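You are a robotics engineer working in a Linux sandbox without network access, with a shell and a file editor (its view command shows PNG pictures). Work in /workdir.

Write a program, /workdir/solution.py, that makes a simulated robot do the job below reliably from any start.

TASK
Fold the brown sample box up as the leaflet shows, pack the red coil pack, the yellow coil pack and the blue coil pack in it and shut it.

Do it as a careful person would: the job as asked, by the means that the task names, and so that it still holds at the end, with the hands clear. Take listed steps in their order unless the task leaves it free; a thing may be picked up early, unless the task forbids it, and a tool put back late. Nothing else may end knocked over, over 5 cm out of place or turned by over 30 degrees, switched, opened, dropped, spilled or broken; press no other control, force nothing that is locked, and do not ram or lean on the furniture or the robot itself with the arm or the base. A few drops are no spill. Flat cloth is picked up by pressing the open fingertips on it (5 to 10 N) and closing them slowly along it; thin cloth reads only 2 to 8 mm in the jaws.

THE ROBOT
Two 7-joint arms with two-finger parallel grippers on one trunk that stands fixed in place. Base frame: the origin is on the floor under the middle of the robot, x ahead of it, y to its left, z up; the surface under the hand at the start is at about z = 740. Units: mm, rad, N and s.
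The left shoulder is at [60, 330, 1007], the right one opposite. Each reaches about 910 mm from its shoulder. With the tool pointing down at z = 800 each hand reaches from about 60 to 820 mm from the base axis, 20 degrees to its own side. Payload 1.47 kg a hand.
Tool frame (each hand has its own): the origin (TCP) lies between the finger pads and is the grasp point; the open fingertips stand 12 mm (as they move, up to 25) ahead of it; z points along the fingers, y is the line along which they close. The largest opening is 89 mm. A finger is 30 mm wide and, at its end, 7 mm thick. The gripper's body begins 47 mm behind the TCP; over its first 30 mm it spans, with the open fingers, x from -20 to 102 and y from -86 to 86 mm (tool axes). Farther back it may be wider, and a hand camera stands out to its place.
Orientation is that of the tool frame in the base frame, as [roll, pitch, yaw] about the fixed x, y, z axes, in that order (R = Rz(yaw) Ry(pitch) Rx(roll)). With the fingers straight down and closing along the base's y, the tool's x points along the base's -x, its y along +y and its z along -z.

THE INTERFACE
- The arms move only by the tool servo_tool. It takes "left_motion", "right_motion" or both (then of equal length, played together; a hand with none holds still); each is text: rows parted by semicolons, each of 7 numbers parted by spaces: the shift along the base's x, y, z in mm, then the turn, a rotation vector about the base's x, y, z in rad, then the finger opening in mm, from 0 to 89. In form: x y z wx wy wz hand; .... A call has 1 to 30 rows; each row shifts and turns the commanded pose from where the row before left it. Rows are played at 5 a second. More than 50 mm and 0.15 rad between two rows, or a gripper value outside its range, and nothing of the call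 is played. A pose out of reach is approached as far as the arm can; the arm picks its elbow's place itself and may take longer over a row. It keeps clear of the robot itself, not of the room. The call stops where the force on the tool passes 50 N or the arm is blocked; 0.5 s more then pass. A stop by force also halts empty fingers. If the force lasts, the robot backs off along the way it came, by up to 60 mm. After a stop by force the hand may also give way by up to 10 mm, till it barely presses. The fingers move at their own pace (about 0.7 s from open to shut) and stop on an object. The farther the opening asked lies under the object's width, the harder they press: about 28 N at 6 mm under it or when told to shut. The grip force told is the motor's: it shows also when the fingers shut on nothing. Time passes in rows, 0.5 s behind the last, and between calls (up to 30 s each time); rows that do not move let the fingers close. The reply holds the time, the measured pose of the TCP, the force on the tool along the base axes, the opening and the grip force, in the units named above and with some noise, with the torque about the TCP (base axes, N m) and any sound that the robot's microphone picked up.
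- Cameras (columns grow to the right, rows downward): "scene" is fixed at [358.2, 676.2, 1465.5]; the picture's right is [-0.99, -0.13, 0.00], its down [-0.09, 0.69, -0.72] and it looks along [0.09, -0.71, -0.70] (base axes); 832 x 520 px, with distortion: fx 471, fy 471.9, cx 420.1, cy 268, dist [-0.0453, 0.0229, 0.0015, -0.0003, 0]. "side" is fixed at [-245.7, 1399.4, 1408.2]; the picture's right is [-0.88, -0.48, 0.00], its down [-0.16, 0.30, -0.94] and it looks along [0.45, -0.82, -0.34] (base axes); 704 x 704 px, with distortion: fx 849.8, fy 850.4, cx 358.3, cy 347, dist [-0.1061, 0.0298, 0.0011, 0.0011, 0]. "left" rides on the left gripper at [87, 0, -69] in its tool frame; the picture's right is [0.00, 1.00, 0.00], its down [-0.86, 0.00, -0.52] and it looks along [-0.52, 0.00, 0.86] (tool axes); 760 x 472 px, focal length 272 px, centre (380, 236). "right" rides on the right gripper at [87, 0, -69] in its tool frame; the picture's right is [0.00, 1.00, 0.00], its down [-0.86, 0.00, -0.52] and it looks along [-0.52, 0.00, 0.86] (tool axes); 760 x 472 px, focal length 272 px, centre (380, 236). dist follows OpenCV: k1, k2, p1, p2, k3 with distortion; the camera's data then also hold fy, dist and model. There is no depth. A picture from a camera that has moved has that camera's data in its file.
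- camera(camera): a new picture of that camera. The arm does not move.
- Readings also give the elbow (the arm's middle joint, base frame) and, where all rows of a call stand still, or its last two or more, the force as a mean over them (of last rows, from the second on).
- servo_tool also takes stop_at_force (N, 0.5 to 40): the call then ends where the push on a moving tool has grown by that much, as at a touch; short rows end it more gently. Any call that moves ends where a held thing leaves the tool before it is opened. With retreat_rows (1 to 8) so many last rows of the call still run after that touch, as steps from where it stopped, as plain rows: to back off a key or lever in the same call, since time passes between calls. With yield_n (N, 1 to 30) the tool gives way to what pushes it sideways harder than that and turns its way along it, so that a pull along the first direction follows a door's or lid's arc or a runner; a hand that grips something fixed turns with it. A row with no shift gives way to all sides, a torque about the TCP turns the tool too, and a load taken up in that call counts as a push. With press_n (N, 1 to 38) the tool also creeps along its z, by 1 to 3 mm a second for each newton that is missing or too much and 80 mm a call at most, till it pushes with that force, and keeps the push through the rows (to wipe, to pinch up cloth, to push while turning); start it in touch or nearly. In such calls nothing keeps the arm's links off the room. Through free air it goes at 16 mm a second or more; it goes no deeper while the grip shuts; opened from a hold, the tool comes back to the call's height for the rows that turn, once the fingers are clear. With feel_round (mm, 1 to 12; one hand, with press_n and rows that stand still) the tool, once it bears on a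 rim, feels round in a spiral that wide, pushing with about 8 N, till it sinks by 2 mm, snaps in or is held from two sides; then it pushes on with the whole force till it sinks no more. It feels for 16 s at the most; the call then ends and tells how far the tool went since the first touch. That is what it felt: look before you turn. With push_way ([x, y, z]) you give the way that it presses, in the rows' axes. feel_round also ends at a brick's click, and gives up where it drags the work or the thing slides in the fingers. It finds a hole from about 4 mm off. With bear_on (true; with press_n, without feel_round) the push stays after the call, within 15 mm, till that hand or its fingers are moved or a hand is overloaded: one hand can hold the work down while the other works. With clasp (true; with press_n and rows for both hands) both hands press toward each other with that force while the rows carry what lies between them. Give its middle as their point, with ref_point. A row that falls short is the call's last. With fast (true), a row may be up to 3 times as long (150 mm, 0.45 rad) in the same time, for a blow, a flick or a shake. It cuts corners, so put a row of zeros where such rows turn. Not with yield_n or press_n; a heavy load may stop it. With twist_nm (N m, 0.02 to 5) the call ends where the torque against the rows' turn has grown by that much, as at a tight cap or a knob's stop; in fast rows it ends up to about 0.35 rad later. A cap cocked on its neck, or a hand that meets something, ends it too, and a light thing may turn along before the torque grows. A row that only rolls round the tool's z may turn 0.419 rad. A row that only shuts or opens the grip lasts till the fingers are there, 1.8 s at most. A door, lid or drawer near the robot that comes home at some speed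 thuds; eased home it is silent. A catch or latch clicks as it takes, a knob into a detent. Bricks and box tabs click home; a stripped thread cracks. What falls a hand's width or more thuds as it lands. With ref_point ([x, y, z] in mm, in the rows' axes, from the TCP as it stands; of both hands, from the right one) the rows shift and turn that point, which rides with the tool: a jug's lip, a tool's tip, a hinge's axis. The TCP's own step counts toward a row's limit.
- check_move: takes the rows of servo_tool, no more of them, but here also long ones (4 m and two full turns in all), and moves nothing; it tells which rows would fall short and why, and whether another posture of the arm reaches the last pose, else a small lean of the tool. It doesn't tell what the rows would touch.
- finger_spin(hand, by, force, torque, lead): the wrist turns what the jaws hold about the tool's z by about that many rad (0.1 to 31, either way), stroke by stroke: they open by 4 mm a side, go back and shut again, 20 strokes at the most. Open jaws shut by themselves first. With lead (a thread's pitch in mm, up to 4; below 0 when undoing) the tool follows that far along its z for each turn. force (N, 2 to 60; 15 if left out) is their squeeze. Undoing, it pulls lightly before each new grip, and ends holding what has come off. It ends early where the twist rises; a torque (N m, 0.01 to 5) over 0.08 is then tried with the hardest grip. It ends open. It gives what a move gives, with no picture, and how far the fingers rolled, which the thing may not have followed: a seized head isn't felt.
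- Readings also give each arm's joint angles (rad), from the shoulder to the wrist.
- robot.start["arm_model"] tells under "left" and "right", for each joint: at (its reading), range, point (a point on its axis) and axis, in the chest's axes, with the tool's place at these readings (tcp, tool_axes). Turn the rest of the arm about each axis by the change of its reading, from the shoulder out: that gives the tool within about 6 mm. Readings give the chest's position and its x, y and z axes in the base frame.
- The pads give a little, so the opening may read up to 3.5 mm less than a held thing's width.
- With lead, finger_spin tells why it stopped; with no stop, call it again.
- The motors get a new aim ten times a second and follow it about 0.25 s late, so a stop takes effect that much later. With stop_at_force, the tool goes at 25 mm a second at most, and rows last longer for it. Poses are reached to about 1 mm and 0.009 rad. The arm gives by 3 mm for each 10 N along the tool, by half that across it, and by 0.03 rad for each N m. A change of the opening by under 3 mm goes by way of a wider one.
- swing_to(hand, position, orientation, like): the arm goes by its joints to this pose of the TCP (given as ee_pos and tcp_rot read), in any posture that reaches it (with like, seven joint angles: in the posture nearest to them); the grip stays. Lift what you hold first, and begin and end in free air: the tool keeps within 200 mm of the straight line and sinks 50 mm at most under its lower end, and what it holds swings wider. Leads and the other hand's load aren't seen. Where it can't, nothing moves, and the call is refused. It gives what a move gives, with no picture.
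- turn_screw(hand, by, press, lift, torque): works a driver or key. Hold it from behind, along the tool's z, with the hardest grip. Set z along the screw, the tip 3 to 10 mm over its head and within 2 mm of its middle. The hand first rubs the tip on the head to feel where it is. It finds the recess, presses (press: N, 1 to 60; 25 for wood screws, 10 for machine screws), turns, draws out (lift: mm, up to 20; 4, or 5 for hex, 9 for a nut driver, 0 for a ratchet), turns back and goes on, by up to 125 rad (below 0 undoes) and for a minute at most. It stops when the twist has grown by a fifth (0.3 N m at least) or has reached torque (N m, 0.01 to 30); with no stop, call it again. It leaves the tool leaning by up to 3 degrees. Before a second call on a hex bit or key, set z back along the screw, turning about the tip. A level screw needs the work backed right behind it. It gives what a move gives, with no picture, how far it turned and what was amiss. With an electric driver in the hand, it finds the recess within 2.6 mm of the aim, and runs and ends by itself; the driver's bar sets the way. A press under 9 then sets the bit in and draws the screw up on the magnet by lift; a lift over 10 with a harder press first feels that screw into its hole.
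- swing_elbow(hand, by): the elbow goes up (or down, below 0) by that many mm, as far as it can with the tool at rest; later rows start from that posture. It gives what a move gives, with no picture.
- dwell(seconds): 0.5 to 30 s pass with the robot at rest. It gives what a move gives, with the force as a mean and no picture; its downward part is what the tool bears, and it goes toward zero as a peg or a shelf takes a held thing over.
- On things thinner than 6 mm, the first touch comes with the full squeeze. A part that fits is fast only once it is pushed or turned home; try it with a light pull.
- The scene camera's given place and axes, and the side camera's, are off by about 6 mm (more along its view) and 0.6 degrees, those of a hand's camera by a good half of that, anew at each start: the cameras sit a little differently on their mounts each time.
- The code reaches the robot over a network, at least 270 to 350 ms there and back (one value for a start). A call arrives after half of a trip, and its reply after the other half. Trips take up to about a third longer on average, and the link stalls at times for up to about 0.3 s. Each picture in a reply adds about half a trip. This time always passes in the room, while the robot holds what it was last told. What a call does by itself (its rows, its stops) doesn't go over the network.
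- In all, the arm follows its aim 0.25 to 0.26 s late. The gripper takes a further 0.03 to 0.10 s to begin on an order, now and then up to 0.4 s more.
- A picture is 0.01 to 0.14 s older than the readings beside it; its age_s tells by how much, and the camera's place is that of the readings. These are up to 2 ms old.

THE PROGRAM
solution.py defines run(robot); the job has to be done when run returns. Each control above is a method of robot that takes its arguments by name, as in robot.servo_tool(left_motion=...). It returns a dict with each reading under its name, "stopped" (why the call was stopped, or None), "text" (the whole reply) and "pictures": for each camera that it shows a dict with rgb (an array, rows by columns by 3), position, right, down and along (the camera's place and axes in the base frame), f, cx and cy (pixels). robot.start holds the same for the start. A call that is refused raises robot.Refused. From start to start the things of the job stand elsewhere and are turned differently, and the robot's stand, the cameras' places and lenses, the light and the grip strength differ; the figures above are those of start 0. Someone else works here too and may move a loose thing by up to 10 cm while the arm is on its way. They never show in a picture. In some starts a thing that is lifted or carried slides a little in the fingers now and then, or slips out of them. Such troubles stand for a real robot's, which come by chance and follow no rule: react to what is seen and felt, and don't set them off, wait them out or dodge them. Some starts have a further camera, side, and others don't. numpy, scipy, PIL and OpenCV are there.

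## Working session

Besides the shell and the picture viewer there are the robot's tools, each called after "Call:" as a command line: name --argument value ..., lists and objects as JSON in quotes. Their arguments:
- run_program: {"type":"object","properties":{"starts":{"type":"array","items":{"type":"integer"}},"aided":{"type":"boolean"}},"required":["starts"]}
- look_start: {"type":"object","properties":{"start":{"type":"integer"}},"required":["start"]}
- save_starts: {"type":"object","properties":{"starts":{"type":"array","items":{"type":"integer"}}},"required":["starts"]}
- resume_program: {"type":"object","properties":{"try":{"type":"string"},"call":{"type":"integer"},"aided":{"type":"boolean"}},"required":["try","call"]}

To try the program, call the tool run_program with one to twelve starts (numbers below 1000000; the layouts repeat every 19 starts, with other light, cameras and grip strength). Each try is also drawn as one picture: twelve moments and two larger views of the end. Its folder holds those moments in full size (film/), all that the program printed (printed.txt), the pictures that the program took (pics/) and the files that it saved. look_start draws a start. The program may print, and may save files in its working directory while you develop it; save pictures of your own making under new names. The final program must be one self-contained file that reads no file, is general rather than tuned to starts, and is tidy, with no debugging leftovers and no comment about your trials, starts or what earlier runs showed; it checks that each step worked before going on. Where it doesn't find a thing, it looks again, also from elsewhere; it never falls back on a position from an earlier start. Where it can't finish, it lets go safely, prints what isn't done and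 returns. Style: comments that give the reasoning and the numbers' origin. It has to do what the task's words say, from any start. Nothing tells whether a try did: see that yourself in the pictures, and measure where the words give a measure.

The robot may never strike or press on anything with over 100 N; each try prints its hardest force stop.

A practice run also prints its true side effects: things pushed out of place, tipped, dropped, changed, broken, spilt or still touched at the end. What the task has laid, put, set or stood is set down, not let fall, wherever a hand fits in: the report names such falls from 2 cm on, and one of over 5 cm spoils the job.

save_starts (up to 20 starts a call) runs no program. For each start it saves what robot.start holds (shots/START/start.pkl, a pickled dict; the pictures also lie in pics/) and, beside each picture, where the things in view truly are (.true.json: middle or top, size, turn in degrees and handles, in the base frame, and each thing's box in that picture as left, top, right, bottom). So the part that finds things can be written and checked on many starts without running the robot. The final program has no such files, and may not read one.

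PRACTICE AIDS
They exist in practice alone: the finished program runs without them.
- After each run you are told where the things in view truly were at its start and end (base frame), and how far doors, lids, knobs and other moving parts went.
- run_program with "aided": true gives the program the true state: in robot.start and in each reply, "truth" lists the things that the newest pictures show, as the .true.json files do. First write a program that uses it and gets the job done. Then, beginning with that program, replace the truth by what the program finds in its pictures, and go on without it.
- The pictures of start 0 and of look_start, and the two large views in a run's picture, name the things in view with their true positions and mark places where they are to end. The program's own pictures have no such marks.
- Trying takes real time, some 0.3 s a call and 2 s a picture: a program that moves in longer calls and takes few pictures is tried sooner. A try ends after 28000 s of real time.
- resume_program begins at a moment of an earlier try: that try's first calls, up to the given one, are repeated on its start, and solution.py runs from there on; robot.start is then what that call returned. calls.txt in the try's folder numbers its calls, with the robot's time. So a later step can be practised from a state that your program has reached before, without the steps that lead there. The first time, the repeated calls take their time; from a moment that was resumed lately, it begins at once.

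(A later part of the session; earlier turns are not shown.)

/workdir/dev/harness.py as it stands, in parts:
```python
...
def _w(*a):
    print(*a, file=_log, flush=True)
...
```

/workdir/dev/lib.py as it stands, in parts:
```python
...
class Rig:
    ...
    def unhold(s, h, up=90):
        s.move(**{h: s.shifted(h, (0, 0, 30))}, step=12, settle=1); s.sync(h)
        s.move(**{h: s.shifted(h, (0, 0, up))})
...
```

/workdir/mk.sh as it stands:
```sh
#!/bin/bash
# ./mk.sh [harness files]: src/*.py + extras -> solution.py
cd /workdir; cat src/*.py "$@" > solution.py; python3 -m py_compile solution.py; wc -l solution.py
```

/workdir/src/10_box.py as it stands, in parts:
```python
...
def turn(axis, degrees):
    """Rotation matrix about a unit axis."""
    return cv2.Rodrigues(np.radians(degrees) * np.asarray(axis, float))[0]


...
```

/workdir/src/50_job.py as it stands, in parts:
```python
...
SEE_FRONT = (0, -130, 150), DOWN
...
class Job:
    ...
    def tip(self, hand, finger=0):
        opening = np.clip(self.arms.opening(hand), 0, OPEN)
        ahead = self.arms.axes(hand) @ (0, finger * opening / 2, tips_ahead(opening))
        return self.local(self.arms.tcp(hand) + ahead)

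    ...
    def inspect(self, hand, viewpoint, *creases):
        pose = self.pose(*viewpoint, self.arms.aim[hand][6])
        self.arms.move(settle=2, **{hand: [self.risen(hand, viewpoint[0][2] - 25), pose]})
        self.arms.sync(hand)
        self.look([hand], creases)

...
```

```bash
cd /workdir && cat src/30_arms.py; cat dev/harness.py; cat dev/e14.py; cat dev/fw.sh; ls runs/050_start615 runs/050_start619; cat runs/050_start615/printed.txt
```

```text
# ---------------------------------------------------------------------------------------------
# Moving. A pose is (x, y, z of the TCP, yaw, lean toward x, lean toward y, opening): the yaw is
# the side that the hand's camera is on, and the lean is the wrist's away from the vertical.

OPEN = 89.0
SHOULDER = {'left': np.array([60.0, 330.0]), 'right': np.array([60.0, -330.0])}


def tips_ahead(opening):
    """The fingers swing on 55 mm links: their tips are 12 mm ahead of the TCP open, 25 mm shut."""
    return np.sqrt(55.0 ** 2 - (opening / 2 - 9.0) ** 2) - 30.0


def bearing(hand, point):
    """The direction from a shoulder to a point; the wrist turns 178 degrees either way from it."""
    x, y = point[:2] - SHOULDER[hand]
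    return np.degrees(np.arctan2(y, x))


class Arms:
    """Moves both hands through poses, and keeps their newest readings and the clicks heard."""

    def __init__(self, robot):
        self.robot, self.reading, self.clicks, self.aim = robot, robot.start, 0, {}
        self.offset = dict.fromkeys(HANDS, np.zeros(3))     # of each arm's readings from the truth
        for hand in HANDS:
            wrist = -SIGN[hand] * np.degrees(self.reading[hand + '_joint angles'][6])
            yaw = bearing(hand, self.tcp(hand)) + wrist
            self.aim[hand] = np.array([0, 0, 0, yaw, 0, 0, OPEN])
            self.sync(hand)

    def tcp(self, hand):
        return self.reading[hand + '_ee_pos'] + self.offset[hand]

    def axes(self, hand):
        return Rotation.from_euler('xyz', self.reading[hand + '_tcp_rot']).as_matrix()

    def force(self, hand):
        return np.array(self.reading[hand + '_contact_force'], float)

    def opening(self, hand):
        return float(self.reading[hand + '_opening'])

    def sync(self, hand):
        """Take the measured pose as the one that the next rows start from."""
        axes, old = self.axes(hand), self.aim[hand]
        lean = -axes[:2, 2] * np.degrees(1 / np.sinc(np.arccos(np.clip(-axes[2, 2], -1, 1)) / np.pi))
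        x = turn((lean[1], -lean[0], 0), 1) @ axes[:, 0]
        yaw = old[3] + (np.degrees(np.arctan2(x[1], x[0])) - old[3] + 180) % 360 - 180
        self.aim[hand] = np.r_[self.tcp(hand), yaw, lean, old[6]]

    def note(self, reply):
        self.reading = reply
        heard = [line for line in reply['text'].splitlines() if line.startswith('heard')]
        self.clicks += ''.join(heard).count('click')

    def wait(self, seconds):
        self.note(self.robot.dwell(seconds=seconds))

    def move(self, step=40.0, settle=0, carry=False, **named):
        """Move through the poses given as left= and right=, by at most `step` mm a row, and then
        stand for `settle` rows. Other arguments go to servo_tool. Tells whether it was stopped."""
        ways = {hand: np.atleast_2d(named.pop(hand)) for hand in HANDS if hand in named}
        track = {hand: [self.aim[hand]] for hand in ways}
        for i in range(max(map(len, ways.values()))):
            goals = {hand: way[min(i, len(way) - 1)] for hand, way in ways.items()}
            changes = [goals[hand] - track[hand][-1] for hand in ways]
            count = int(max(max(np.linalg.norm(d[:3]) / step, (abs(d[3]) + np.hypot(*d[4:6])) / 7.5)
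                            for d in changes) + 0.999) or 1
            for hand, change in zip(ways, changes):
                track[hand] += [goals[hand] - np.r_[change[:6], 0] * (1 - j / count)
                                for j in range(1, count + 1)]
        track = {hand: poses + poses[-1:] * settle for hand, poses in track.items()}
        done, total = 0, len(next(iter(track.values()))) - 1
        while done < total:
            chunk = {hand: poses[done:done + 31] for hand, poses in track.items()}
            self.note(self.robot.servo_tool(
                **{hand + '_motion': self.rows(poses) for hand, poses in chunk.items()}, **named))
            text, stopped = self.reading['text'], self.reading['stopped']
            for hand in ways:
                self.aim[hand] = chunk[hand][-1]
                if stopped or 'press_n' in named or 'out of reach' in text:
                    self.sync(hand)
            if stopped and 'held thing left' in text and not carry and not named:
                # Card that springs away from between the fingers is no loss: go on.
                row = done + int(text.split('stopped in row ')[1].split()[0])
                return self.move(step=45, **{h: track[h][min(row, total):] for h in ways})
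            if stopped and 'passed its limit' in text:
                raise Failed('the hand ran against something')
            if stopped:
                return True
            if 'out of reach' in text and self.off({h: chunk[h][-1] for h in ways}) > 12:
                raise Failed('the hand cannot reach its place')
            done += 30
        return False

    @staticmethod
    def rows(poses):
        rows = []
        for a, b in zip(poses, poses[1:]):
            twist = Rotation.from_matrix(tool_axes(b[3:6]) @ tool_axes(a[3:6]).T).as_rotvec()
            rows.append(' '.join('%.5f' % value for value in np.r_[b[:3] - a[:3], twist, b[6]]))
        return ';'.join(rows)

    def place(self, step=40.0, **ways):
        """Move through free air, then take out what is left of the servo's error."""
        self.move(step=step, settle=2, **ways)
        goals = {hand: np.atleast_2d(way)[-1] for hand, way in ways.items()}
        for _ in range(2):
            for hand in goals:
                self.sync(hand)
            if self.off(goals) < 0.5:
                return
            self.move(step=10, settle=2, **goals)
        if self.off(goals) > 4:
            raise Failed('the hand cannot reach its place')

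    def off(self, goals):
        return max(np.linalg.norm(self.tcp(hand) - goal[:3]) for hand, goal in goals.items())

    def straighten(self, hand):
        """In free air, bring the elbow back into the upright plane through shoulder and hand.
        It drifts out of that plane, and then winds the first joint up as it passes the shoulder."""
        joints = np.degrees(self.reading[hand + '_joint angles'])
        if abs(joints[2]) > 20:
            toward, (elbow, wrist) = bearing(hand, self.tcp(hand)), joints[[3, 5]]
            like = (SIGN[hand] * toward, 180 - elbow - wrist, 0, elbow, 0, wrist,
                    SIGN[hand] * (toward - self.aim[hand][3]))
            self.note(self.robot.swing_to(hand=hand, position=list(self.reading[hand + '_ee_pos']),
                                          orientation=list(self.reading[hand + '_tcp_rot']),
                                          like=np.radians(like).tolist()))
            self.sync(hand)

    def shifted(self, hand, by=(0, 0, 0), opening=None):
        aim = self.aim[hand]
        return np.r_[aim[:3] + by, aim[3:6], aim[6] if opening is None else opening]

    def grip(self, hand, opening):
        self.move(settle=3, **{hand: self.shifted(hand, opening=opening)})




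# ================= development harness (not part of the final program)
import sys, time, traceback, pickle
_log = open('log.txt', 'w')
_T = {}
def _w(*a):
    print(*a, file=_log, flush=True)
def _short(k): return ''.join(w[0] for w in k.split()) if ' ' in k else k
class _Spy:
    def __init__(s, robot):
        s.r = robot; s.start = robot.start; s.Refused = robot.Refused; s.n = 0; s.t = 0; s.job = None; s.see(robot.start)
    def see(s, r):
        s.t = r.get('t', s.t)
        for t in r.get('truth', []) or []:
            _T[t['name'].replace('brown sample box', 'box').replace('box ', '')] = dict(t, n=s.n)
    def ang(s):
        return ' '.join('%s=%.0f' % (_short(k), t['now']) for k, t in sorted(_T.items()) if 'now' in t and t['n'] == s.n and abs(t['now']) > 0.6)
    def __getattr__(s, name):
        def call(**kw):
            r = getattr(s.r, name)(**kw); s.n += 1; s.see(r)
            if name != 'camera':
                f = sys._getframe(1); st = []
                while f and len(st) < 2:
                    if f.f_code.co_name not in ('move', 'wait', 'place', 'grip', 'carry'): st.append('%s:%d' % (f.f_code.co_name, f.f_lineno))
                    f = f.f_back
                j = s.job; old = j.arms.reading; j.arms.reading = r; out = ''
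                for h in HANDS:
                    if h + '_motion' in kw or kw.get('hand') == h or (name == 'dwell' and j.tip(h)[2] < 200) or h in (j.holding or ()):
                        out += '%s(%.1f,%.1f,%.1f) F(%.1f,%.1f,%.1f) o%.0f ' % (h[0], *j.tip(h), *(turn(Z, -j.box['yaw']) @ j.arms.force(h)), j.arms.opening(h)) + 'J[%s] ' % ' '.join('%.0f' % a for a in np.degrees(r[h + '_joint angles']))
                j.arms.reading = old
                extra = [l for l in r['text'].split('\n') if not l.startswith(('left_', 'right_', 'chest', 't:', 'left joints', 'right joints', 'stops so far'))]
                _w('  %d t%.0f %s %s| %s %s' % (s.n, s.t, st[0], out, s.ang(), ('! ' + ' | '.join(extra)[:170]) if extra else ''))
            return r
        return call
def _place_error(job, spy):
    M = {'back wall': (0, 91.7), 'front wall': (0, -91.6), 'left side': (-86.5, 0), 'right side': (86.5, 0), 'lid': (0, 139.1), 'flap': (0, 312.1)}
    F = panel_frames(job.box); e = []
    for k, m in M.items():
        k2 = 'lid flap' if k == 'flap' else k
        if k2 in _T and _T[k2]['n'] == spy.n:
            e.append(turn(Z, -job.box['yaw']) @ (F[k][0] @ (*m, 1.5) + F[k][1] - _T[k2]['pivot']))
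    return 'err u%.1f v%.1f yaw%.1f' % (*np.mean(e, 0)[:2], job.box['yaw'] - _T['box']['yaw']) if e else ''
_run = run
def run(robot):
    spy = _Spy(robot)
    init, look, survey = Job.__init__, Job.look, Job.survey
    def _init(j, r): spy.job = j; init(j, r)
    def _look(j, cameras, creases=()):
        try: views = look(j, cameras, creases)
        except Failed: _w('LOOK FAILED', spy.n, spy.ang()); pickle.dump({k: v for k, v in j.box.items() if k != 'table'}, open('box_%03d.pkl' % spy.n, 'wb')); raise
        _w('LOOK %d t%.0f %s (%.1f %.1f %.1f) %s %s %s | %s' % (spy.n, spy.t, ''.join(v.camera[0] for v in views), *j.place, agreement(j.box, views), _place_error(j, spy), ' '.join('%s=%.1f' % (_short(k), j.box[k]) for k in creases), spy.ang()))
        pickle.dump({k: v for k, v in j.box.items() if k != 'table'}, open('box_%03d.pkl' % spy.n, 'wb'))
        return views
    def _survey(j):
        survey(j); _w('SURVEY', np.round(j.place, 1), _place_error(j, spy), *[np.round(j.box[c], 2) for c in CAMERA_SPREAD], 'workable', is_workable(j.place, j.room), work_place(j.room))
        pickle.dump({k: v for k, v in j.box.items() if k != 'table'}, open('box_%03d.pkl' % spy.n, 'wb')); cv2.imwrite('table.png', j.box['table'] * 255); cv2.imwrite('room.png', np.clip(128 + 4 * j.room, 0, 255).astype(np.uint8))
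    Job.__init__, Job.look, Job.survey = _init, _look, _survey
    global find_pack, find_leaning_pack
    fp, fl = find_pack, find_leaning_pack
    def _say(p, cam, colour):
        t = _T.get(colour + ' coil pack')
        _w('PACK', spy.n, cam, colour, p and '(%.0f %.0f %.0f) z%.0f lean %.0f %.0f local %s w%.0f m%.1f' % (*p.pose[[0, 1, 3, 2, 4, 5]], np.round(spy.job.local(p.pose[:3])[:2]), p.width, p.misfit), t and (t['centre'], t.get('yaw'), t.get('tilt')))
        return p
    def find_pack(state, view, colour): return _say(fp(state, view, colour), view.camera, colour)
    def find_leaning_pack(state, views, colour, guess): return _say(fl(state, views, colour, guess), 'LEAN', colour)
    hm = Job.has_moved
    def _hm(j, colour, pack):
        bm = block_misses; got = []
        def spy_bm(*a): got.append(bm(*a)); return got[-1]
        globals()['block_misses'] = spy_bm
        r = hm(j, colour, pack); globals()['block_misses'] = bm
        _w('MOVED?', spy.n, colour, r, got and np.round(got[0][j.arms.axes('right')[:, 0] @ WAYS > 0.5][::2]))
        return r
    Job.has_moved = _hm
    fi = Failed.__init__
    def _fi(s, *a): _w('FAILED', *a); fi(s, *a)
    Failed.__init__ = _fi
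    try: _run(spy)
    except Exception: traceback.print_exc(file=_log); _log.flush(); raise
    print('t=%.0f' % spy.t, spy.ang()); _w('END t=%.0f' % spy.t, spy.ang())

# ---- experiment: stop after the front wall; in odd starts spoil the first roll on purpose
_fbe = Job.fold_back_ears
def _stop(j):
    _w('STOP clicks', j.arms.clicks); j.unhold(); j.inspect('right', SEE_FRONT, 'front wall'); raise SystemExit
Job.fold_back_ears = _stop
_tid = Job.turn_inner_wall_down
_n = [0]
def _bad(self):
    _n[0] += 1
    if _n[0] > 1 or not SPOIL(self): return _tid(self)
    _w('SPOILING')
    outer = finger_toward(0, -Y)
    def behind(v, z, opening=OPEN): return self.pose((0, v, z), (0, 0, -45), opening, outer)
    self.arms.move(right=behind(-165, 70)); self.arms.place(right=behind(-140, 26))
    self.arms.move(step=8, settle=1, right=[behind(-115, 34), behind(-92.1, 41)])
    self.arms.move(settle=2, right=[behind(-92.1, 41, o) for o in (80, 70)])
    for angle, lean, radius, opening in ((85, -24, 33, 66), (85, -24, 33, 46), (100, -16, 34.5, 46), (115, -10, 35, 42.8), (130, -5, 37.5, 39.5), (142, -2, 40, 35.5), (152, 0, 41, 30)):
        p = self.pose(on_inner_wall(angle, radius), (0, 0, lean), 46 if opening == 66 else opening, -outer)
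        if opening == 66: p = self.pose(self.local(p[:3] + tool_axes(p[3:6]) @ (0, outer * 23, tips_ahead(46))), (0, 0, lean), 66, outer)
        self.arms.move(step=4, settle=1, right=p)
Job.turn_inner_wall_down = _bad
def SPOIL(j): return int(abs(j.robot.start['left_joint angles'][0]) * 1000) % 2 == 1
_r2 = run
def run(robot):
    try: _r2(robot)
    except SystemExit: pass
#!/bin/bash
# front wall lines of a log
sed -e 's/J\[[^]]*\]//g' runs/$1/log.txt | grep -E "$2" | sed -e 's/l([^)]*) F([^)]*) o0  r/r/' -e 's/[lr][bf]e=[-0-9]*//g' -e 's/[lr]s=[-0-9]*//g' -e 's/stopped in row [0-9]* (right hand): the force on the tool changed by as much as was asked/STOP/' -e 's/; the commanded pose.*//' -e 's/stopped in row [0-9]* (right hand): the held thing.*/LEFT/' -e 's/_inner_wall//' | awk '{ $2=""; print }' | cut -c1-130
runs/050_start615:
calls.txt
film.png
printed.txt
solution.py

runs/050_start619:
calls.txt
film.png
printed.txt
solution.py
Could not fold the front wall up and roll it over: the rolled front wall springs open again.
Could not fold the front wall up and roll it over: the finger has slipped off the inner wall.
Could not fold the front wall up and roll it over: the rolled front wall springs open again.
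Could not fold the front wall up and roll it over: the rolled front wall springs open again.
Not done: fold the front wall up and roll it over; fold the back ears in; fold the back wall up; fold the wings and the flap; lay the tray down; pack the red coil pack; pack the yellow coil pack; pack the blue coil pack; swing the lid over; shut the box.
```

```bash
cd /workdir && cat > dev/e16.py <<'E'

# ---- experiment: stop after the front wall
def _stop(j):
    _w('STOP clicks', j.arms.clicks); j.unhold(); j.inspect('right', SEE_FRONT, 'front wall'); raise SystemExit
Job.fold_back_ears = _stop
_r2 = run
def run(robot):
    try: _r2(robot)
    except SystemExit: pass
E
./mk.sh dev/harness.py dev/e16.py; head -c 1500 runs/050_start615/calls.txt; wc -l runs/050_start615/calls.txt
```

```text
1715 solution.py
1 3.0 s servo_tool
2 4.1 s servo_tool
3 6.0 s swing_to
4 10.1 s servo_tool
5 10.4 s camera
6 10.9 s camera
7 13.3 s servo_tool
8 13.6 s camera
9 14.1 s camera
10 18.3 s servo_tool
11 18.6 s camera
12 19.1 s camera
13 21.5 s servo_tool
14 21.8 s camera
15 22.3 s camera
16 26.3 s servo_tool
17 26.6 s camera
18 27.1 s camera
19 29.7 s servo_tool
20 30.0 s camera
21 30.5 s camera
22 31.1 s camera
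23 38.2 s swing_to
24 45.7 s servo_tool
25 46.1 s camera
26 46.6 s camera
27 49.4 s servo_tool
28 50.9 s servo_tool
29 52.3 s servo_tool
30 55.3 s servo_tool
31 57.3 s servo_tool
32 58.9 s servo_tool
33 60.5 s servo_tool
34 62.2 s servo_tool
35 63.8 s servo_tool
36 70.8 s servo_tool
37 73.5 s servo_tool
38 74.7 s servo_tool
39 76.7 s servo_tool
40 77.0 s camera
41 77.5 s camera
42 79.7 s servo_tool
43 80.9 s servo_tool
44 82.7 s servo_tool
45 85.8 s servo_tool
46 86.1 s camera
47 86.6 s camera
48 89.5 s servo_tool
49 92.4 s servo_tool
50 94.2 s servo_tool
51 95.8 s servo_tool
52 97.5 s servo_tool
53 97.8 s camera
54 99.8 s servo_tool
55 101.5 s servo_tool
56 102.9 s servo_tool
57 104.3 s servo_tool
58 106.5 s servo_tool
59 108.1 s servo_tool
60 110.1 s servo_tool
61 113.2 s servo_tool
62 115.0 s servo_tool
63 117.4 s servo_tool
64 117.8 s camera
65 120.0 s servo_tool
66 121.8 s servo_tool
67 123.2 s servo_tool
68 124.6 s servo_tool
69 129.8 s servo_tool
70 137.6 s dwell
71 139.6 s servo_tool
72 141.8 s servo_tool
73 144.0 s servo_tool
74 144.3 s camera
75 146.8 s servo_tool
76 147.1 s ca351 runs/050_start615/calls.txt
```

Call:
run_program --starts '[615,619]' --aided true

```text
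start 615: the program ran to its end; ended at 389 s after 207 calls; force stops 0; side effects: none; picture: runs/051_start615/film.png
truly, at the start (base frame, mm): brown sample box middle [439.0, 64.0, 741.0], turned -12.0 degrees; red coil pack middle [600.0, -359.0, 757.0], turned -2.0 degrees; brown sample box inside top [439.0, 66.0, 743.0], turned -12.0 degrees; yellow coil pack middle [606.0, -293.0, 757.0], turned -7.0 degrees; blue coil pack middle [611.0, -228.0, 757.0], turned -3.0 degrees; brown sample box left side middle [330.0, 86.0, 741.0], turned to 0.0 degrees (shut 90.0, open 0.0); brown sample box front wall middle [415.0, -50.0, 741.0], turned to -0.0 degrees (shut 90.0, open 0.0); brown sample box left front ear middle [307.0, -29.0, 741.0], turned to -0.0 degrees (shut 90.0, open 0.0); brown sample box wall top middle [410.0, -76.0, 741.0], turned to -0.0 degrees (shut 90.0, open 0.0); brown sample box inner wall middle [404.0, -103.0, 741.0], turned to 0.0 degrees (shut 90.0, open 0.0); brown sample box back wall middle [462.0, 177.0, 741.0], turned to -0.0 degrees (shut 90.0, open 0.0); brown sample box left back ear middle [354.0, 199.0, 741.0], turned to 0.0 degrees (shut 90.0, open 0.0); brown sample box right side middle [547.0, 41.0, 741.0], turned to 0.0 degrees (shut 90.0, open 0.0); brown sample box right front ear middle [523.0, -74.0, 741.0], turned to -0.0 degrees (shut 90.0, open 0.0); box leaflet middle [694.0, 94.0, 873.0], turned -96.0 degrees; brown sample box right back ear middle [570.0, 154.0, 741.0], turned to 0.0 degrees (shut 90.0, open 0.0)
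truly, at the end (base frame, mm): brown sample box middle [379.0, 142.0, 741.0], turned -1.0 degrees; red coil pack middle [600.0, -359.0, 757.0], turned -2.0 degrees; brown sample box inside top [379.0, 144.0, 743.0], turned -1.0 degrees; yellow coil pack middle [606.0, -293.0, 757.0], turned -7.0 degrees; blue coil pack middle [611.0, -228.0, 757.0], turned -3.0 degrees; brown sample box back wall middle [381.0, 258.0, 742.0], turned to 0.2 degrees (shut 90.0, open 0.0); brown sample box left back ear middle [284.0, 257.0, 765.0], turned to -21.7 degrees (shut 90.0, open 0.0); brown sample box wall top middle [377.0, 54.0, 790.0], turned to 90.4 degrees (shut 90.0, open 0.0); brown sample box right back ear middle [474.0, 255.0, 765.0], turned to -13.2 degrees (shut 90.0, open 0.0); brown sample box left side middle [292.0, 143.0, 766.0], turned to 89.8 degrees (shut 90.0, open 0.0); brown sample box right side middle [466.0, 141.0, 766.0], turned to 89.3 degrees (shut 90.0, open 0.0); brown sample box front wall middle [377.0, 50.0, 766.0], turned to 89.4 degrees (shut 90.0, open 0.0); brown sample box inner wall middle [378.0, 57.0, 766.0], turned to 88.7 degrees (shut 90.0, open 0.0); brown sample box left front ear middle [320.0, 55.0, 766.0], turned to 89.6 degrees (shut 90.0, open 0.0); brown sample box right front ear middle [435.0, 53.0, 766.0], turned to 89.6 degrees (shut 90.0, open 0.0); brown sample box lid middle [382.0, 368.0, 742.0], turned to -0.2 degrees (shut 90.0, open 0.0)
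truly, parts that move: brown sample box left side turns from 90 (shut) to 0 (open) degrees: 0 at the start, 0 to 151.1 on the way, 89.8 at the end; brown sample box front wall turns from 90 (shut) to 0 (open) degrees: -0 at the start, -0.1 to 90.8 on the way, 89.4 at the end; brown sample box left front ear turns from 90 (shut) to 0 (open) degrees: -0 at the start, -46.1 to 140.5 on the way, 89.6 at the end; brown sample box wall top turns from 90 (shut) to 0 (open) degrees: -0 at the start, -0 to 98.1 on the way, 90.4 at the end; brown sample box inner wall turns from 90 (shut) to 0 (open) degrees: 0 at the start, 0 to 109.7 on the way, 88.7 at the end; brown sample box back wall turns from 90 (shut) to 0 (open) degrees: -0 at the start, -0 to 1.3 on the way, 0.2 at the end; brown sample box left back ear turns from 90 (shut) to 0 (open) degrees: 0 at the start, -46.1 to 0.1 on the way, -21.7 at the end; brown sample box right side turns from 90 (shut) to 0 (open) degrees: 0 at the start, 0 to 147.3 on the way, 89.3 at the end

start 619: the program ran to its end; ended at 414 s after 215 calls; force stops 0; side effects: none; picture: runs/051_start619/film.png
truly, at the start (base frame, mm): brown sample box middle [488.0, 240.0, 741.0], turned 33.0 degrees; red coil pack middle [402.0, -134.0, 757.0], turned -123.0 degrees; brown sample box inside top [487.0, 242.0, 743.0], turned 33.0 degrees; yellow coil pack middle [456.0, -172.0, 757.0], turned -128.0 degrees; blue coil pack middle [510.0, -210.0, 757.0], turned -124.0 degrees; sample board middle [456.0, -172.0, 743.0], turned -125.0 degrees; brown sample box left side middle [395.0, 180.0, 741.0], turned to 0.0 degrees (shut 90.0, open 0.0); brown sample box left front ear middle [458.0, 82.0, 741.0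], turned to -0.0 degrees (shut 90.0, open 0.0); brown sample box front wall middle [551.0, 143.0, 741.0], turned to -0.0 degrees (shut 90.0, open 0.0); brown sample box left back ear middle [333.0, 277.0, 741.0], turned to 0.0 degrees (shut 90.0, open 0.0); brown sample box wall top middle [565.0, 120.0, 741.0], turned to -0.0 degrees (shut 90.0, open 0.0); brown sample box back wall middle [425.0, 338.0, 741.0], turned to -0.0 degrees (shut 90.0, open 0.0); brown sample box inner wall middle [580.0, 97.0, 741.0], turned to 0.0 degrees (shut 90.0, open 0.0); brown sample box right side middle [581.0, 300.0, 741.0], turned to 0.0 degrees (shut 90.0, open 0.0); brown sample box right front ear middle [644.0, 201.0, 741.0], turned to -0.0 degrees (shut 90.0, open 0.0); brown sample box right back ear middle [519.0, 397.0, 741.0], turned to 0.0 degrees (shut 90.0, open 0.0)
truly, at the end (base frame, mm): brown sample box middle [412.0, 174.0, 741.0], turned -1.0 degrees; red coil pack middle [402.0, -134.0, 757.0], turned -123.0 degrees; brown sample box inside top [412.0, 176.0, 743.0], turned -1.0 degrees; yellow coil pack middle [456.0, -172.0, 757.0], turned -128.0 degrees; blue coil pack middle [510.0, -210.0, 757.0], turned -124.0 degrees; brown sample box back wall middle [414.0, 290.0, 742.0], turned to 0.0 degrees (shut 90.0, open 0.0); brown sample box wall top middle [410.0, 86.0, 790.0], turned to 90.1 degrees (shut 90.0, open 0.0); brown sample box left back ear middle [314.0, 288.0, 765.0], turned to -28.1 degrees (shut 90.0, open 0.0); brown sample box left side middle [325.0, 176.0, 766.0], turned to 89.9 degrees (shut 90.0, open 0.0); brown sample box right back ear middle [506.0, 287.0, 765.0], turned to -12.5 degrees (shut 90.0, open 0.0); brown sample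 box right side middle [498.0, 173.0, 766.0], turned to 89.3 degrees (shut 90.0, open 0.0); brown sample box front wall middle [410.0, 82.0, 766.0], turned to 89.4 degrees (shut 90.0, open 0.0); brown sample box inner wall middle [410.0, 89.0, 766.0], turned to 89.0 degrees (shut 90.0, open 0.0); brown sample box left front ear middle [353.0, 87.0, 766.0], turned to 89.6 degrees (shut 90.0, open 0.0); brown sample box right front ear middle [468.0, 85.0, 766.0], turned to 89.6 degrees (shut 90.0, open 0.0); brown sample box lid middle [416.0, 400.0, 742.0], turned to -0.0 degrees (shut 90.0, open 0.0)
truly, parts that move: brown sample box left side turns from 90 (shut) to 0 (open) degrees: 0 at the start, 0 to 153.8 on the way, 89.9 at the end; brown sample box left front ear turns from 90 (shut) to 0 (open) degrees: -0 at the start, -55.8 to 138.2 on the way, 89.6 at the end; brown sample box front wall turns from 90 (shut) to 0 (open) degrees: -0 at the start, -0.1 to 90.6 on the way, 89.4 at the end; brown sample box left back ear turns from 90 (shut) to 0 (open) degrees: 0 at the start, -55.7 to 0.2 on the way, -28.1 at the end; brown sample box wall top turns from 90 (shut) to 0 (open) degrees: -0 at the start, -0 to 97.5 on the way, 90.1 at the end; brown sample box back wall turns from 90 (shut) to 0 (open) degrees: -0 at the start, -0 to 1.8 on the way, 0 at the end; brown sample box inner wall turns from 90 (shut) to 0 (open) degrees: 0 at the start, 0 to 109.1 on the way, 89 at the end; brown sample box right side turns from 90 (shut) to 0 (open) degrees: 0 at the start, 0 to 146.8 on the way, 89.3 at the end
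```

```bash
cd /workdir && dev/fw.sh 051_start615 "crease_wall|turn_inner|pinch_inner|press_wall|fold_front_wall|LOOK|FAIL" | tail -62; awk '$1>=140 && $1<=260 {printf "%s:%s:%s  ", $1,$2,substr($4,1,3)}' runs/050_start615/calls.txt; echo; echo;  awk '$1>=140 {printf "%s:%s:%s  ", $1,$2,substr($4,1,3)}' runs/051_start615/calls.txt
```

```text
LOOK  t40 lr (438.1 64.8 -11.8) (293, 1) err u-0.5 v0.7 yaw0.2 |
LOOK  t69 lr (379.1 144.0 0.0) (428, 4) err u-0.7 v0.5 yaw0.0 |
LOOK  t78 rl (379.2 143.9 -0.1) (385, 1) err u-0.5 v0.6 yaw-0.1 |
LOOK  t89 r (379.3 144.1 -0.1) (200, 1) err u-0.5 v0.7 yaw-0.1 .4 |
LOOK  t108 r (378.4 143.4 -0.7) (193, 1) err u-0.9 v0.6 yaw0.3 .0 |
LOOK  t135 r (378.6 143.4 -0.7) (185, 1) err u-0.9 v0.6 yaw0.3 .6 .0 |
LOOK  t137 r (378.7 143.4 -0.7) (187, 2) err u-0.8 v0.6 yaw0.3 .2 |
LOOK  t165 r (380.0 143.6 -0.1) (205, 1) err u-0.7 v0.2 yaw-0.1 .1 |
LOOK  t190 r (379.8 143.9 -0.0) (187, 2) err u-1.0 v0.5 yaw-0.0 .5 .4 |
LOOK  t206 r (379.4 143.9 0.0) (196, 2) err u-1.2 v0.5 yaw0.0 .5 .9 |
LOOK  t224 r (379.2 143.8 0.0) (186, 2) err u-1.0 v0.2 yaw0.0 .5 .7 |
LOOK  t231 rl (377.3 143.7 -0.1) (375, 4) err u-0.8 v0.1 yaw-0.1 |
LOOK  t244 r (377.6 144.1 -0.0) (243, 3) err u-1.2 v0.6 yaw-0.0 fw=0.4 iw=1.5 |
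LOOK  t265 r (378.3 144.3 -0.2) (241, 3) err u-1.2 v0.6 yaw-0.2 fw=2.5 iw=10.2 | iw=7 wt=7
LOOK  t286 r (378.7 144.2 -0.3) (235, 2) err u-0.8 v0.7 yaw-0.3 fw=12.2 iw=13.4 | fw=10 iw=8 wt=9
154  fold_front_wall:1199 r(-0.7,-157.6,92.6) F(0.2,-0.5,0.3) o88 | fw=10 iw=8 wt=9
155  fold_front_wall:1200 r(0.1,-156.6,9.0) F(0.4,-0.4,0.3) o88 | fw=10 iw=8 wt=9
156  fold_front_wall:1200 r(-0.8,-157.3,10.5) F(-0.6,0.2,-0.3) o88 | fw=10 iw=8 wt=9
157  fold_front_wall:1200 r(-0.8,-158.1,10.6) F(-0.5,0.4,0.5) o88 | fw=10 iw=8 wt=9
158  fold_front_wall:1201 r(-1.1,-50.6,87.5) F(-0.4,-2.5,1.3) o88 | fw=72 iw=18 wt=20
159  fold_front_wall:1203 r(-0.9,-50.7,87.5) F(0.5,-0.8,2.3) o88 | fw=73 iw=17 wt=19
160  fold_front_wall:1204 r(-2.3,-158.4,112.8) F(0.2,0.1,-1.0) o88 | fw=40 iw=9 wt=10
LOOK  t307 r (379.2 144.2 -0.2) (221, 1) err u-0.7 v0.6 yaw-0.2 fw=42.6 | fw=40 iw=9 wt=10
163  crease_wall_top:1233 r(1.8,-164.5,120.9) F(-0.8,0.2,0.0) o50 | fw=40 iw=9 wt=10
164  crease_wall_top:1234 r(0.1,-165.6,55.3) F(0.3,0.4,0.3) o50 | fw=40 iw=9 wt=10
165  crease_wall_top:1234 r(1.0,-164.0,55.4) F(0.4,-0.3,0.5) o50 | fw=40 iw=9 wt=10
166  crease_wall_top:1234 r(-0.2,-165.4,54.6) F(-0.9,0.2,-0.8) o50 | fw=40 iw=9 wt=10
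167  crease_wall_top:1235 r(0.1,-67.5,90.0) F(-0.6,-1.1,-0.1) o50 | fw=79 iw=11 wt=13
168  crease_wall_top:1237 r(-0.6,-40.1,80.6) F(-0.2,-1.6,2.2) o50 | fw=91 iw=20 wt=23
169  crease_wall_top:1237 r(-0.4,-24.9,53.3) F(-1.4,-1.5,3.4) o50 | fw=91 iw=24 wt=66
170  crease_wall_top:1237 r(-0.1,-25.2,43.8) F(-1.7,-1.3,6.3) o50 | fw=91 iw=40 wt=66
171  crease_wall_top:1237 r(-0.0,-29.4,35.3) F(-0.9,0.8,4.6) o50 | fw=91 iw=39 wt=81
172  crease_wall_top:1240 r(-0.0,-29.3,34.7) F(-0.1,-0.2,3.6) o50 | fw=90 iw=36 wt=86
173  crease_wall_top:1241 r(-0.6,-120.9,89.4) F(-0.4,1.2,-0.3) o89 | fw=52 iw=19 wt=48
174  turn_down:1252 r(-0.6,-133.6,99.5) F(0.5,-0.2,0.6) o89 | fw=52 iw=19 wt=48
175  turn_down:1253 r(-1.3,-109.2,55.7) F(0.3,-0.2,-0.2) o89 | fw=52 iw=19 wt=48
176  turn_down:1253 r(0.2,-108.6,57.9) F(0.2,-0.6,0.4) o89 | fw=52 iw=19 wt=48
177  turn_down:1253 r(0.4,-108.3,57.0) F(-0.5,0.6,0.9) o89 | fw=52 iw=19 wt=48
178  turn_down:1254 r(1.3,-61.7,71.7) F(-0.2,-3.1,-2.4) o89 | fw=88 iw=19 wt=48
179  turn_down:1255 r(0.8,-74.8,59.5) F(0.7,-1.6,0.7) o51 | fw=90 iw=19 wt=48
180  turn_down:1261 r(0.2,-74.3,53.0) F(-0.7,-1.2,0.5) o46 | fw=89 iw=20 wt=53
181  turn_down:1261 r(0.7,-72.8,47.3) F(0.5,-1.9,1.4) o46 | fw=88 iw=23 wt=64
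182  turn_down:1261 r(0.3,-71.2,40.1) F(0.8,-0.4,1.6) o46 | fw=90 iw=27 wt=72
183  turn_down:1261 r(0.5,-72.2,34.0) F(-0.7,-0.3,2.6) o43 | fw=90 iw=30 wt=81
184  turn_down:1261 r(0.7,-73.5,26.6) F(0.2,-0.3,2.5) o39 | fw=90 iw=34 wt=91
185  turn_down:1261 r(0.7,-75.1,20.6) F(1.6,0.5,0.8) o36 | fw=90 iw=38 wt=97 ! LEFT
186  turn_down:1261 r(0.6,-75.0,20.5) F(0.8,-0.9,2.5) o36 | fw=90 iw=38 wt=97
187  turn_down:1261 r(0.6,-78.2,17.2) F(1.5,-1.8,5.9) o30 | fw=90 iw=47 wt=98
188  pinch:1275 r(1.1,-78.4,13.2) F(0.9,-1.9,5.3) o30 | fw=90 iw=50 wt=98
189  pinch:1279 r(0.9,-81.2,11.9) F(0.7,-0.4,2.6) o25 | fw=90 iw=60 wt=97
190  pinch:1279 r(0.1,-83.4,13.9) F(3.7,6.5,-0.3) o21 | bw=1 fw=89 iw=73 wt=89
191  pinch:1279 r(-0.6,-86.2,16.0) F(2.8,4.5,-0.4) o16 | bw=1 fw=89 iw=96 wt=75
192  pinch:1279 r(-0.7,-89.4,16.0) F(3.7,2.6,0.4) o10 | bw=1 fw=90 iw=110 wt=70
193  pinch:1281 r(-0.5,-89.7,13.9) F(-1.3,-3.8,0.9) o10 | fw=90 iw=109 wt=71
LOOK  t372 r (377.1 143.5 -1.2) (118, 10) err u-2.3 v0.8 yaw-0.2 fw=89.1 | fw=90 iw=101 wt=78
198  press_wall_top:1289 r(-0.8,-85.0,91.1) F(-0.4,0.3,-0.6) o0 | fw=90 iw=101 wt=78
199  press_wall_top:1290 r(-0.7,-84.5,61.0) F(-0.4,0.2,-0.6) o0 | fw=90 iw=101 wt=78
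200  press_wall_top:1290 r(0.6,-84.8,60.2) F(0.4,-0.2,-0.7) o0 | fw=90 iw=101 wt=78
201  press_wall_top:1290 r(-0.1,-84.7,59.2) F(-0.0,0.6,0.5) o0 | fw=90 iw=101 wt=78
202  press_wall_top:1291 r(0.5,-82.3,50.5) F(-1.5,-1.8,4.9) o0 | fw=89 iw=89 wt=90 ! heard: click, click | STOP
203  press_wall_top:1292 r(2.3,-84.6,88.4) F(-0.4,-0.3,0.1) o0 | fw=89 iw=89 wt=90
LOOK  t388 r (378.1 143.1 -0.9) (207, 0) err u-0.5 v0.9 yaw0.1 fw=89.2 | fw=89 iw=89 wt=90
140:276.6:ser  141:278.4:ser  142:280.5:ser  143:280.8:cam  144:283.0:ser  145:284.6:ser  146:286.0:ser  147:288.2:ser  148:289.8:ser  149:291.9:ser  150:296.5:ser  151:298.7:ser  152:300.8:ser  153:301.1:cam  154:303.0:ser  155:304.8:ser  156:306.2:ser  157:307.6:ser  158:312.5:ser  159:318.4:dwe  160:320.6:ser  161:322.2:ser  162:322.5:cam  163:324.4:ser  164:326.0:ser  165:327.5:ser  166:328.9:ser  167:332.5:ser  168:334.7:ser  169:336.9:ser  170:338.6:ser  171:340.0:ser  172:345.8:dwe  173:349.4:ser  174:351.4:ser  175:353.0:ser  176:354.4:ser  177:355.8:ser  178:358.2:ser  179:360.3:ser  180:361.7:ser  181:363.1:ser  182:364.5:ser  183:366.4:ser  184:367.9:ser  185:369.3:ser  186:370.4:ser  187:372.3:ser  188:373.7:ser  189:375.8:ser  190:377.7:ser  191:379.8:ser  192:380.8:ser  193:382.5:ser  194:384.4:ser  195:386.0:ser  196:387.6:ser  197:389.4:ser  198:389.8:cam  199:392.5:ser  200:394.2:ser  201:395.4:ser  202:397.0:ser  203:401.4:ser  204:402.5:ser  205:405.1:ser  206:408.5:ser  207:412.9:ser  208:413.3:cam  209:413.8:cam  210:418.7:ser  211:421.6:ser  212:423.5:ser  213:425.1:ser  214:428.9:ser  215:429.2:cam  216:431.7:ser  217:433.3:ser  218:434.8:ser  219:436.2:ser  220:439.8:ser  221:442.1:ser  222:444.3:ser  223:445.9:ser  224:447.3:ser  225:453.1:dwe  226:456.8:ser  227:458.8:ser  228:460.4:ser  229:461.8:ser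  230:464.3:ser  231:466.4:ser  232:467.8:ser  233:469.2:ser  234:470.6:ser  235:472.0:ser  236:474.2:ser  237:476.9:ser  238:478.9:ser  239:480.5:ser  240:481.7:ser  241:483.4:ser  242:487.8:ser  243:489.3:swi  244:490.7:ser  245:493.6:ser  246:497.2:ser  247:501.6:ser  248:501.9:cam  249:502.4:cam  250:507.7:ser  251:510.6:ser  252:512.4:ser  253:514.0:ser  254:517.9:ser  255:518.2:cam  256:520.7:ser  257:522.3:ser  258:523.7:ser  259:525.1:ser  260:528.7:ser  

140:263.3:ser  141:265.3:ser  142:265.6:cam  143:267.2:ser  144:268.8:ser  145:270.3:ser  146:271.7:ser  147:273.9:ser  148:275.5:ser  149:277.5:ser  150:282.1:ser  151:284.1:ser  152:286.0:ser  153:286.3:cam  154:287.9:ser  155:289.7:ser  156:291.1:ser  157:292.6:ser  158:297.4:ser  159:303.2:dwe  160:305.4:ser  161:307.0:ser  162:307.3:cam  163:308.8:ser  164:310.5:ser  165:311.9:ser  166:313.3:ser  167:316.9:ser  168:319.2:ser  169:321.4:ser  170:323.0:ser  171:324.5:ser  172:330.2:dwe  173:333.9:ser  174:335.9:ser  175:337.5:ser  176:338.9:ser  177:340.3:ser  178:342.7:ser  179:344.7:ser  180:346.1:ser  181:347.5:ser  182:348.9:ser  183:350.3:ser  184:351.7:ser  185:353.2:ser  186:354.2:ser  187:355.7:ser  188:357.1:ser  189:359.2:ser  190:361.0:ser  191:363.1:ser  192:364.8:ser  193:366.6:ser  194:368.2:ser  195:369.9:ser  196:371.7:ser  197:372.0:cam  198:373.9:ser  199:375.3:ser  200:376.7:ser  201:378.1:ser  202:382.2:ser  203:383.4:ser  204:385.0:ser  205:386.4:ser  206:388.2:ser  207:388.6:cam  
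```

View /workdir/runs/050_start615/film.png

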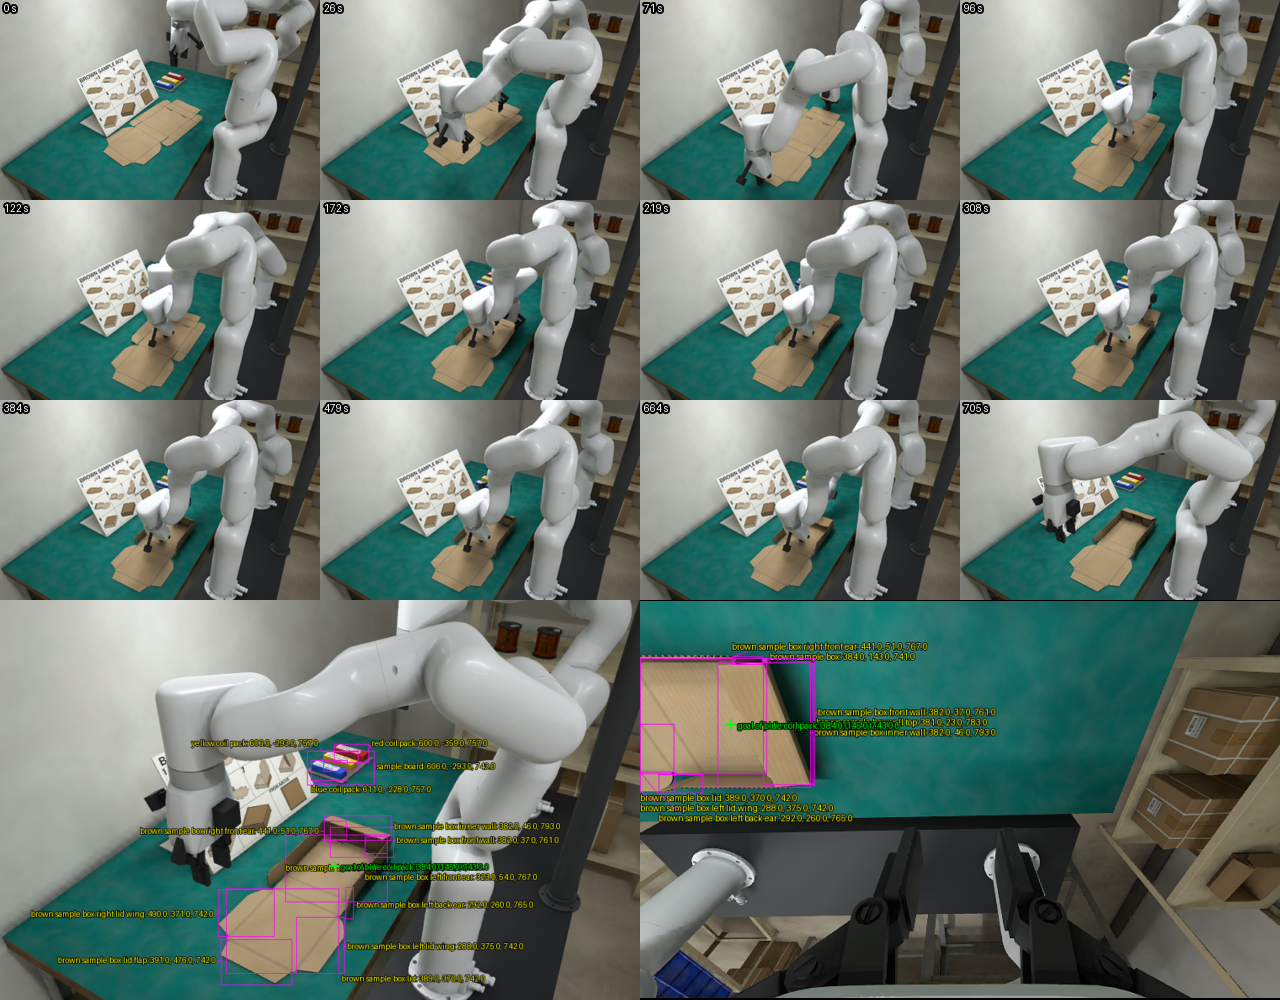

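```bash
cd /workdir && cat > dev/e17.py <<'E'

# ---- experiment: print the state at a resumed moment
def run(robot):
    r0 = robot.start
    T = {}
    for c in ('scene', 'right'):
        r = robot.camera(camera=c)
        for t in r['truth']: T[t['name'].replace('brown sample box', 'box').replace('box ', '')] = t
    j = Job(robot)
    yaw = T['box']['yaw']
    fwp = np.array(T['front wall']['pivot']) if 'front wall' in T else None
    bw = np.array(T['back wall']['pivot'])
    if fwp is not None: yaw = np.degrees(np.arctan2(-(bw - fwp)[0], (bw - fwp)[1]))
    o = bw - turn(Z, yaw) @ (0, 91.7, 1.5)
    j.box.update(x=o[0], y=o[1], yaw=yaw)
    print('place', np.round(j.place, 1), ' '.join('%s=%.0f' % (''.join(w[0] for w in k.split()), t['now']) for k, t in T.items() if 'now' in t))
    print('tip', np.round(j.tip('right'), 1), 'F', r0['right_contact_force'], 'o', r0['right_opening'], r0['stopped'], [l for l in r0['text'].split('\n') if 'heard' in l])
E
./mk.sh dev/e17.py
```

```text
1642 solution.py
```

Call:
resume_program --try "050_start615" --call 172 --aided true

```text
start 615: the program ran to its end; ended at 341 s after 2 calls; force stops 0; side effects: sample box is still touched; sample box front is still touched; sample box inner is still touched; picture: runs/052_start615/film.png
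truly, at the start (base frame, mm): brown sample box middle [439.0, 64.0, 741.0], turned -12.0 degrees; red coil pack middle [600.0, -359.0, 757.0], turned -2.0 degrees; brown sample box inside top [439.0, 66.0, 743.0], turned -12.0 degrees; yellow coil pack middle [606.0, -293.0, 757.0], turned -7.0 degrees; blue coil pack middle [611.0, -228.0, 757.0], turned -3.0 degrees; brown sample box left side middle [330.0, 86.0, 741.0], turned to 0.0 degrees (shut 90.0, open 0.0); brown sample box front wall middle [415.0, -50.0, 741.0], turned to -0.0 degrees (shut 90.0, open 0.0); brown sample box left front ear middle [307.0, -29.0, 741.0], turned to -0.0 degrees (shut 90.0, open 0.0); brown sample box wall top middle [410.0, -76.0, 741.0], turned to -0.0 degrees (shut 90.0, open 0.0); brown sample box inner wall middle [404.0, -103.0, 741.0], turned to 0.0 degrees (shut 90.0, open 0.0); brown sample box back wall middle [462.0, 177.0, 741.0], turned to -0.0 degrees (shut 90.0, open 0.0); brown sample box left back ear middle [354.0, 199.0, 741.0], turned to 0.0 degrees (shut 90.0, open 0.0); brown sample box right side middle [547.0, 41.0, 741.0], turned to 0.0 degrees (shut 90.0, open 0.0); brown sample box right front ear middle [523.0, -74.0, 741.0], turned to -0.0 degrees (shut 90.0, open 0.0); box leaflet middle [694.0, 94.0, 873.0], turned -96.0 degrees; brown sample box right back ear middle [570.0, 154.0, 741.0], turned to 0.0 degrees (shut 90.0, open 0.0)
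truly, at the end (base frame, mm): brown sample box middle [378.0, 142.0, 741.0], turned -1.0 degrees; red coil pack middle [600.0, -359.0, 757.0], turned -2.0 degrees; brown sample box inside top [378.0, 144.0, 743.0], turned -1.0 degrees; yellow coil pack middle [606.0, -293.0, 757.0], turned -7.0 degrees; blue coil pack middle [611.0, -228.0, 757.0], turned -3.0 degrees; brown sample box inner wall middle [378.0, 111.0, 791.0], turned to 14.6 degrees (shut 90.0, open 0.0); brown sample box wall top middle [377.0, 87.0, 778.0], turned to 4.8 degrees (shut 90.0, open 0.0); brown sample box back wall middle [379.0, 258.0, 742.0], turned to 0.2 degrees (shut 90.0, open 0.0); brown sample box front wall middle [377.0, 68.0, 759.0], turned to 134.4 degrees (shut 90.0, open 0.0); brown sample box right side middle [489.0, 141.0, 742.0], turned to 0.2 degrees (shut 90.0, open 0.0); brown sample box right back ear middle [490.0, 256.0, 742.0], turned to 0.3 degrees (shut 90.0, open 0.0); brown sample box left back ear middle [269.0, 259.0, 742.0], turned to 0.3 degrees (shut 90.0, open 0.0); brown sample box right front ear middle [487.0, 24.0, 742.0], turned to -0.0 degrees (shut 90.0, open 0.0); brown sample box left side middle [267.0, 144.0, 742.0], turned to 0.2 degrees (shut 90.0, open 0.0); brown sample box lid middle [381.0, 369.0, 742.0], turned to -0.3 degrees (shut 90.0, open 0.0); brown sample box left front ear middle [266.0, 26.0, 742.0], turned to 0.1 degrees (shut 90.0, open 0.0)
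truly, parts that move: brown sample box left side turns from 90 (shut) to 0 (open) degrees: 0 at the start, 0 to 0.2 on the way, 0.2 at the end; brown sample box front wall turns from 90 (shut) to 0 (open) degrees: -0 at the start, -0.1 to 134.5 on the way, 134.4 at the end; brown sample box left front ear turns from 90 (shut) to 0 (open) degrees: -0 at the start, -0 to 0.1 on the way, 0.1 at the end; brown sample box wall top turns from 90 (shut) to 0 (open) degrees: -0 at the start, -0 to 16.1 on the way, 4.8 at the end; brown sample box inner wall turns from 90 (shut) to 0 (open) degrees: 0 at the start, 0 to 32.3 on the way, 14.6 at the end; brown sample box back wall turns from 90 (shut) to 0 (open) degrees: -0 at the start, -0 to 0.2 on the way, 0.2 at the end; brown sample box left back ear turns from 90 (shut) to 0 (open) degrees: 0 at the start, 0 to 0.3 on the way, 0.3 at the end; brown sample box right side turns from 90 (shut) to 0 (open) degrees: 0 at the start, 0 to 1.4 on the way, 0.2 at the end
place [378.  142.3  -0.6] iw=15 wt=5 bw=0 fw=134 rs=0 rbe=0 lbe=0 rfe=-0 ls=0 l=-0 lfe=0
tip [ 29.6 -34.   35.6] F [-1.8, 2.8, 4.2] o 51.2 None []
```

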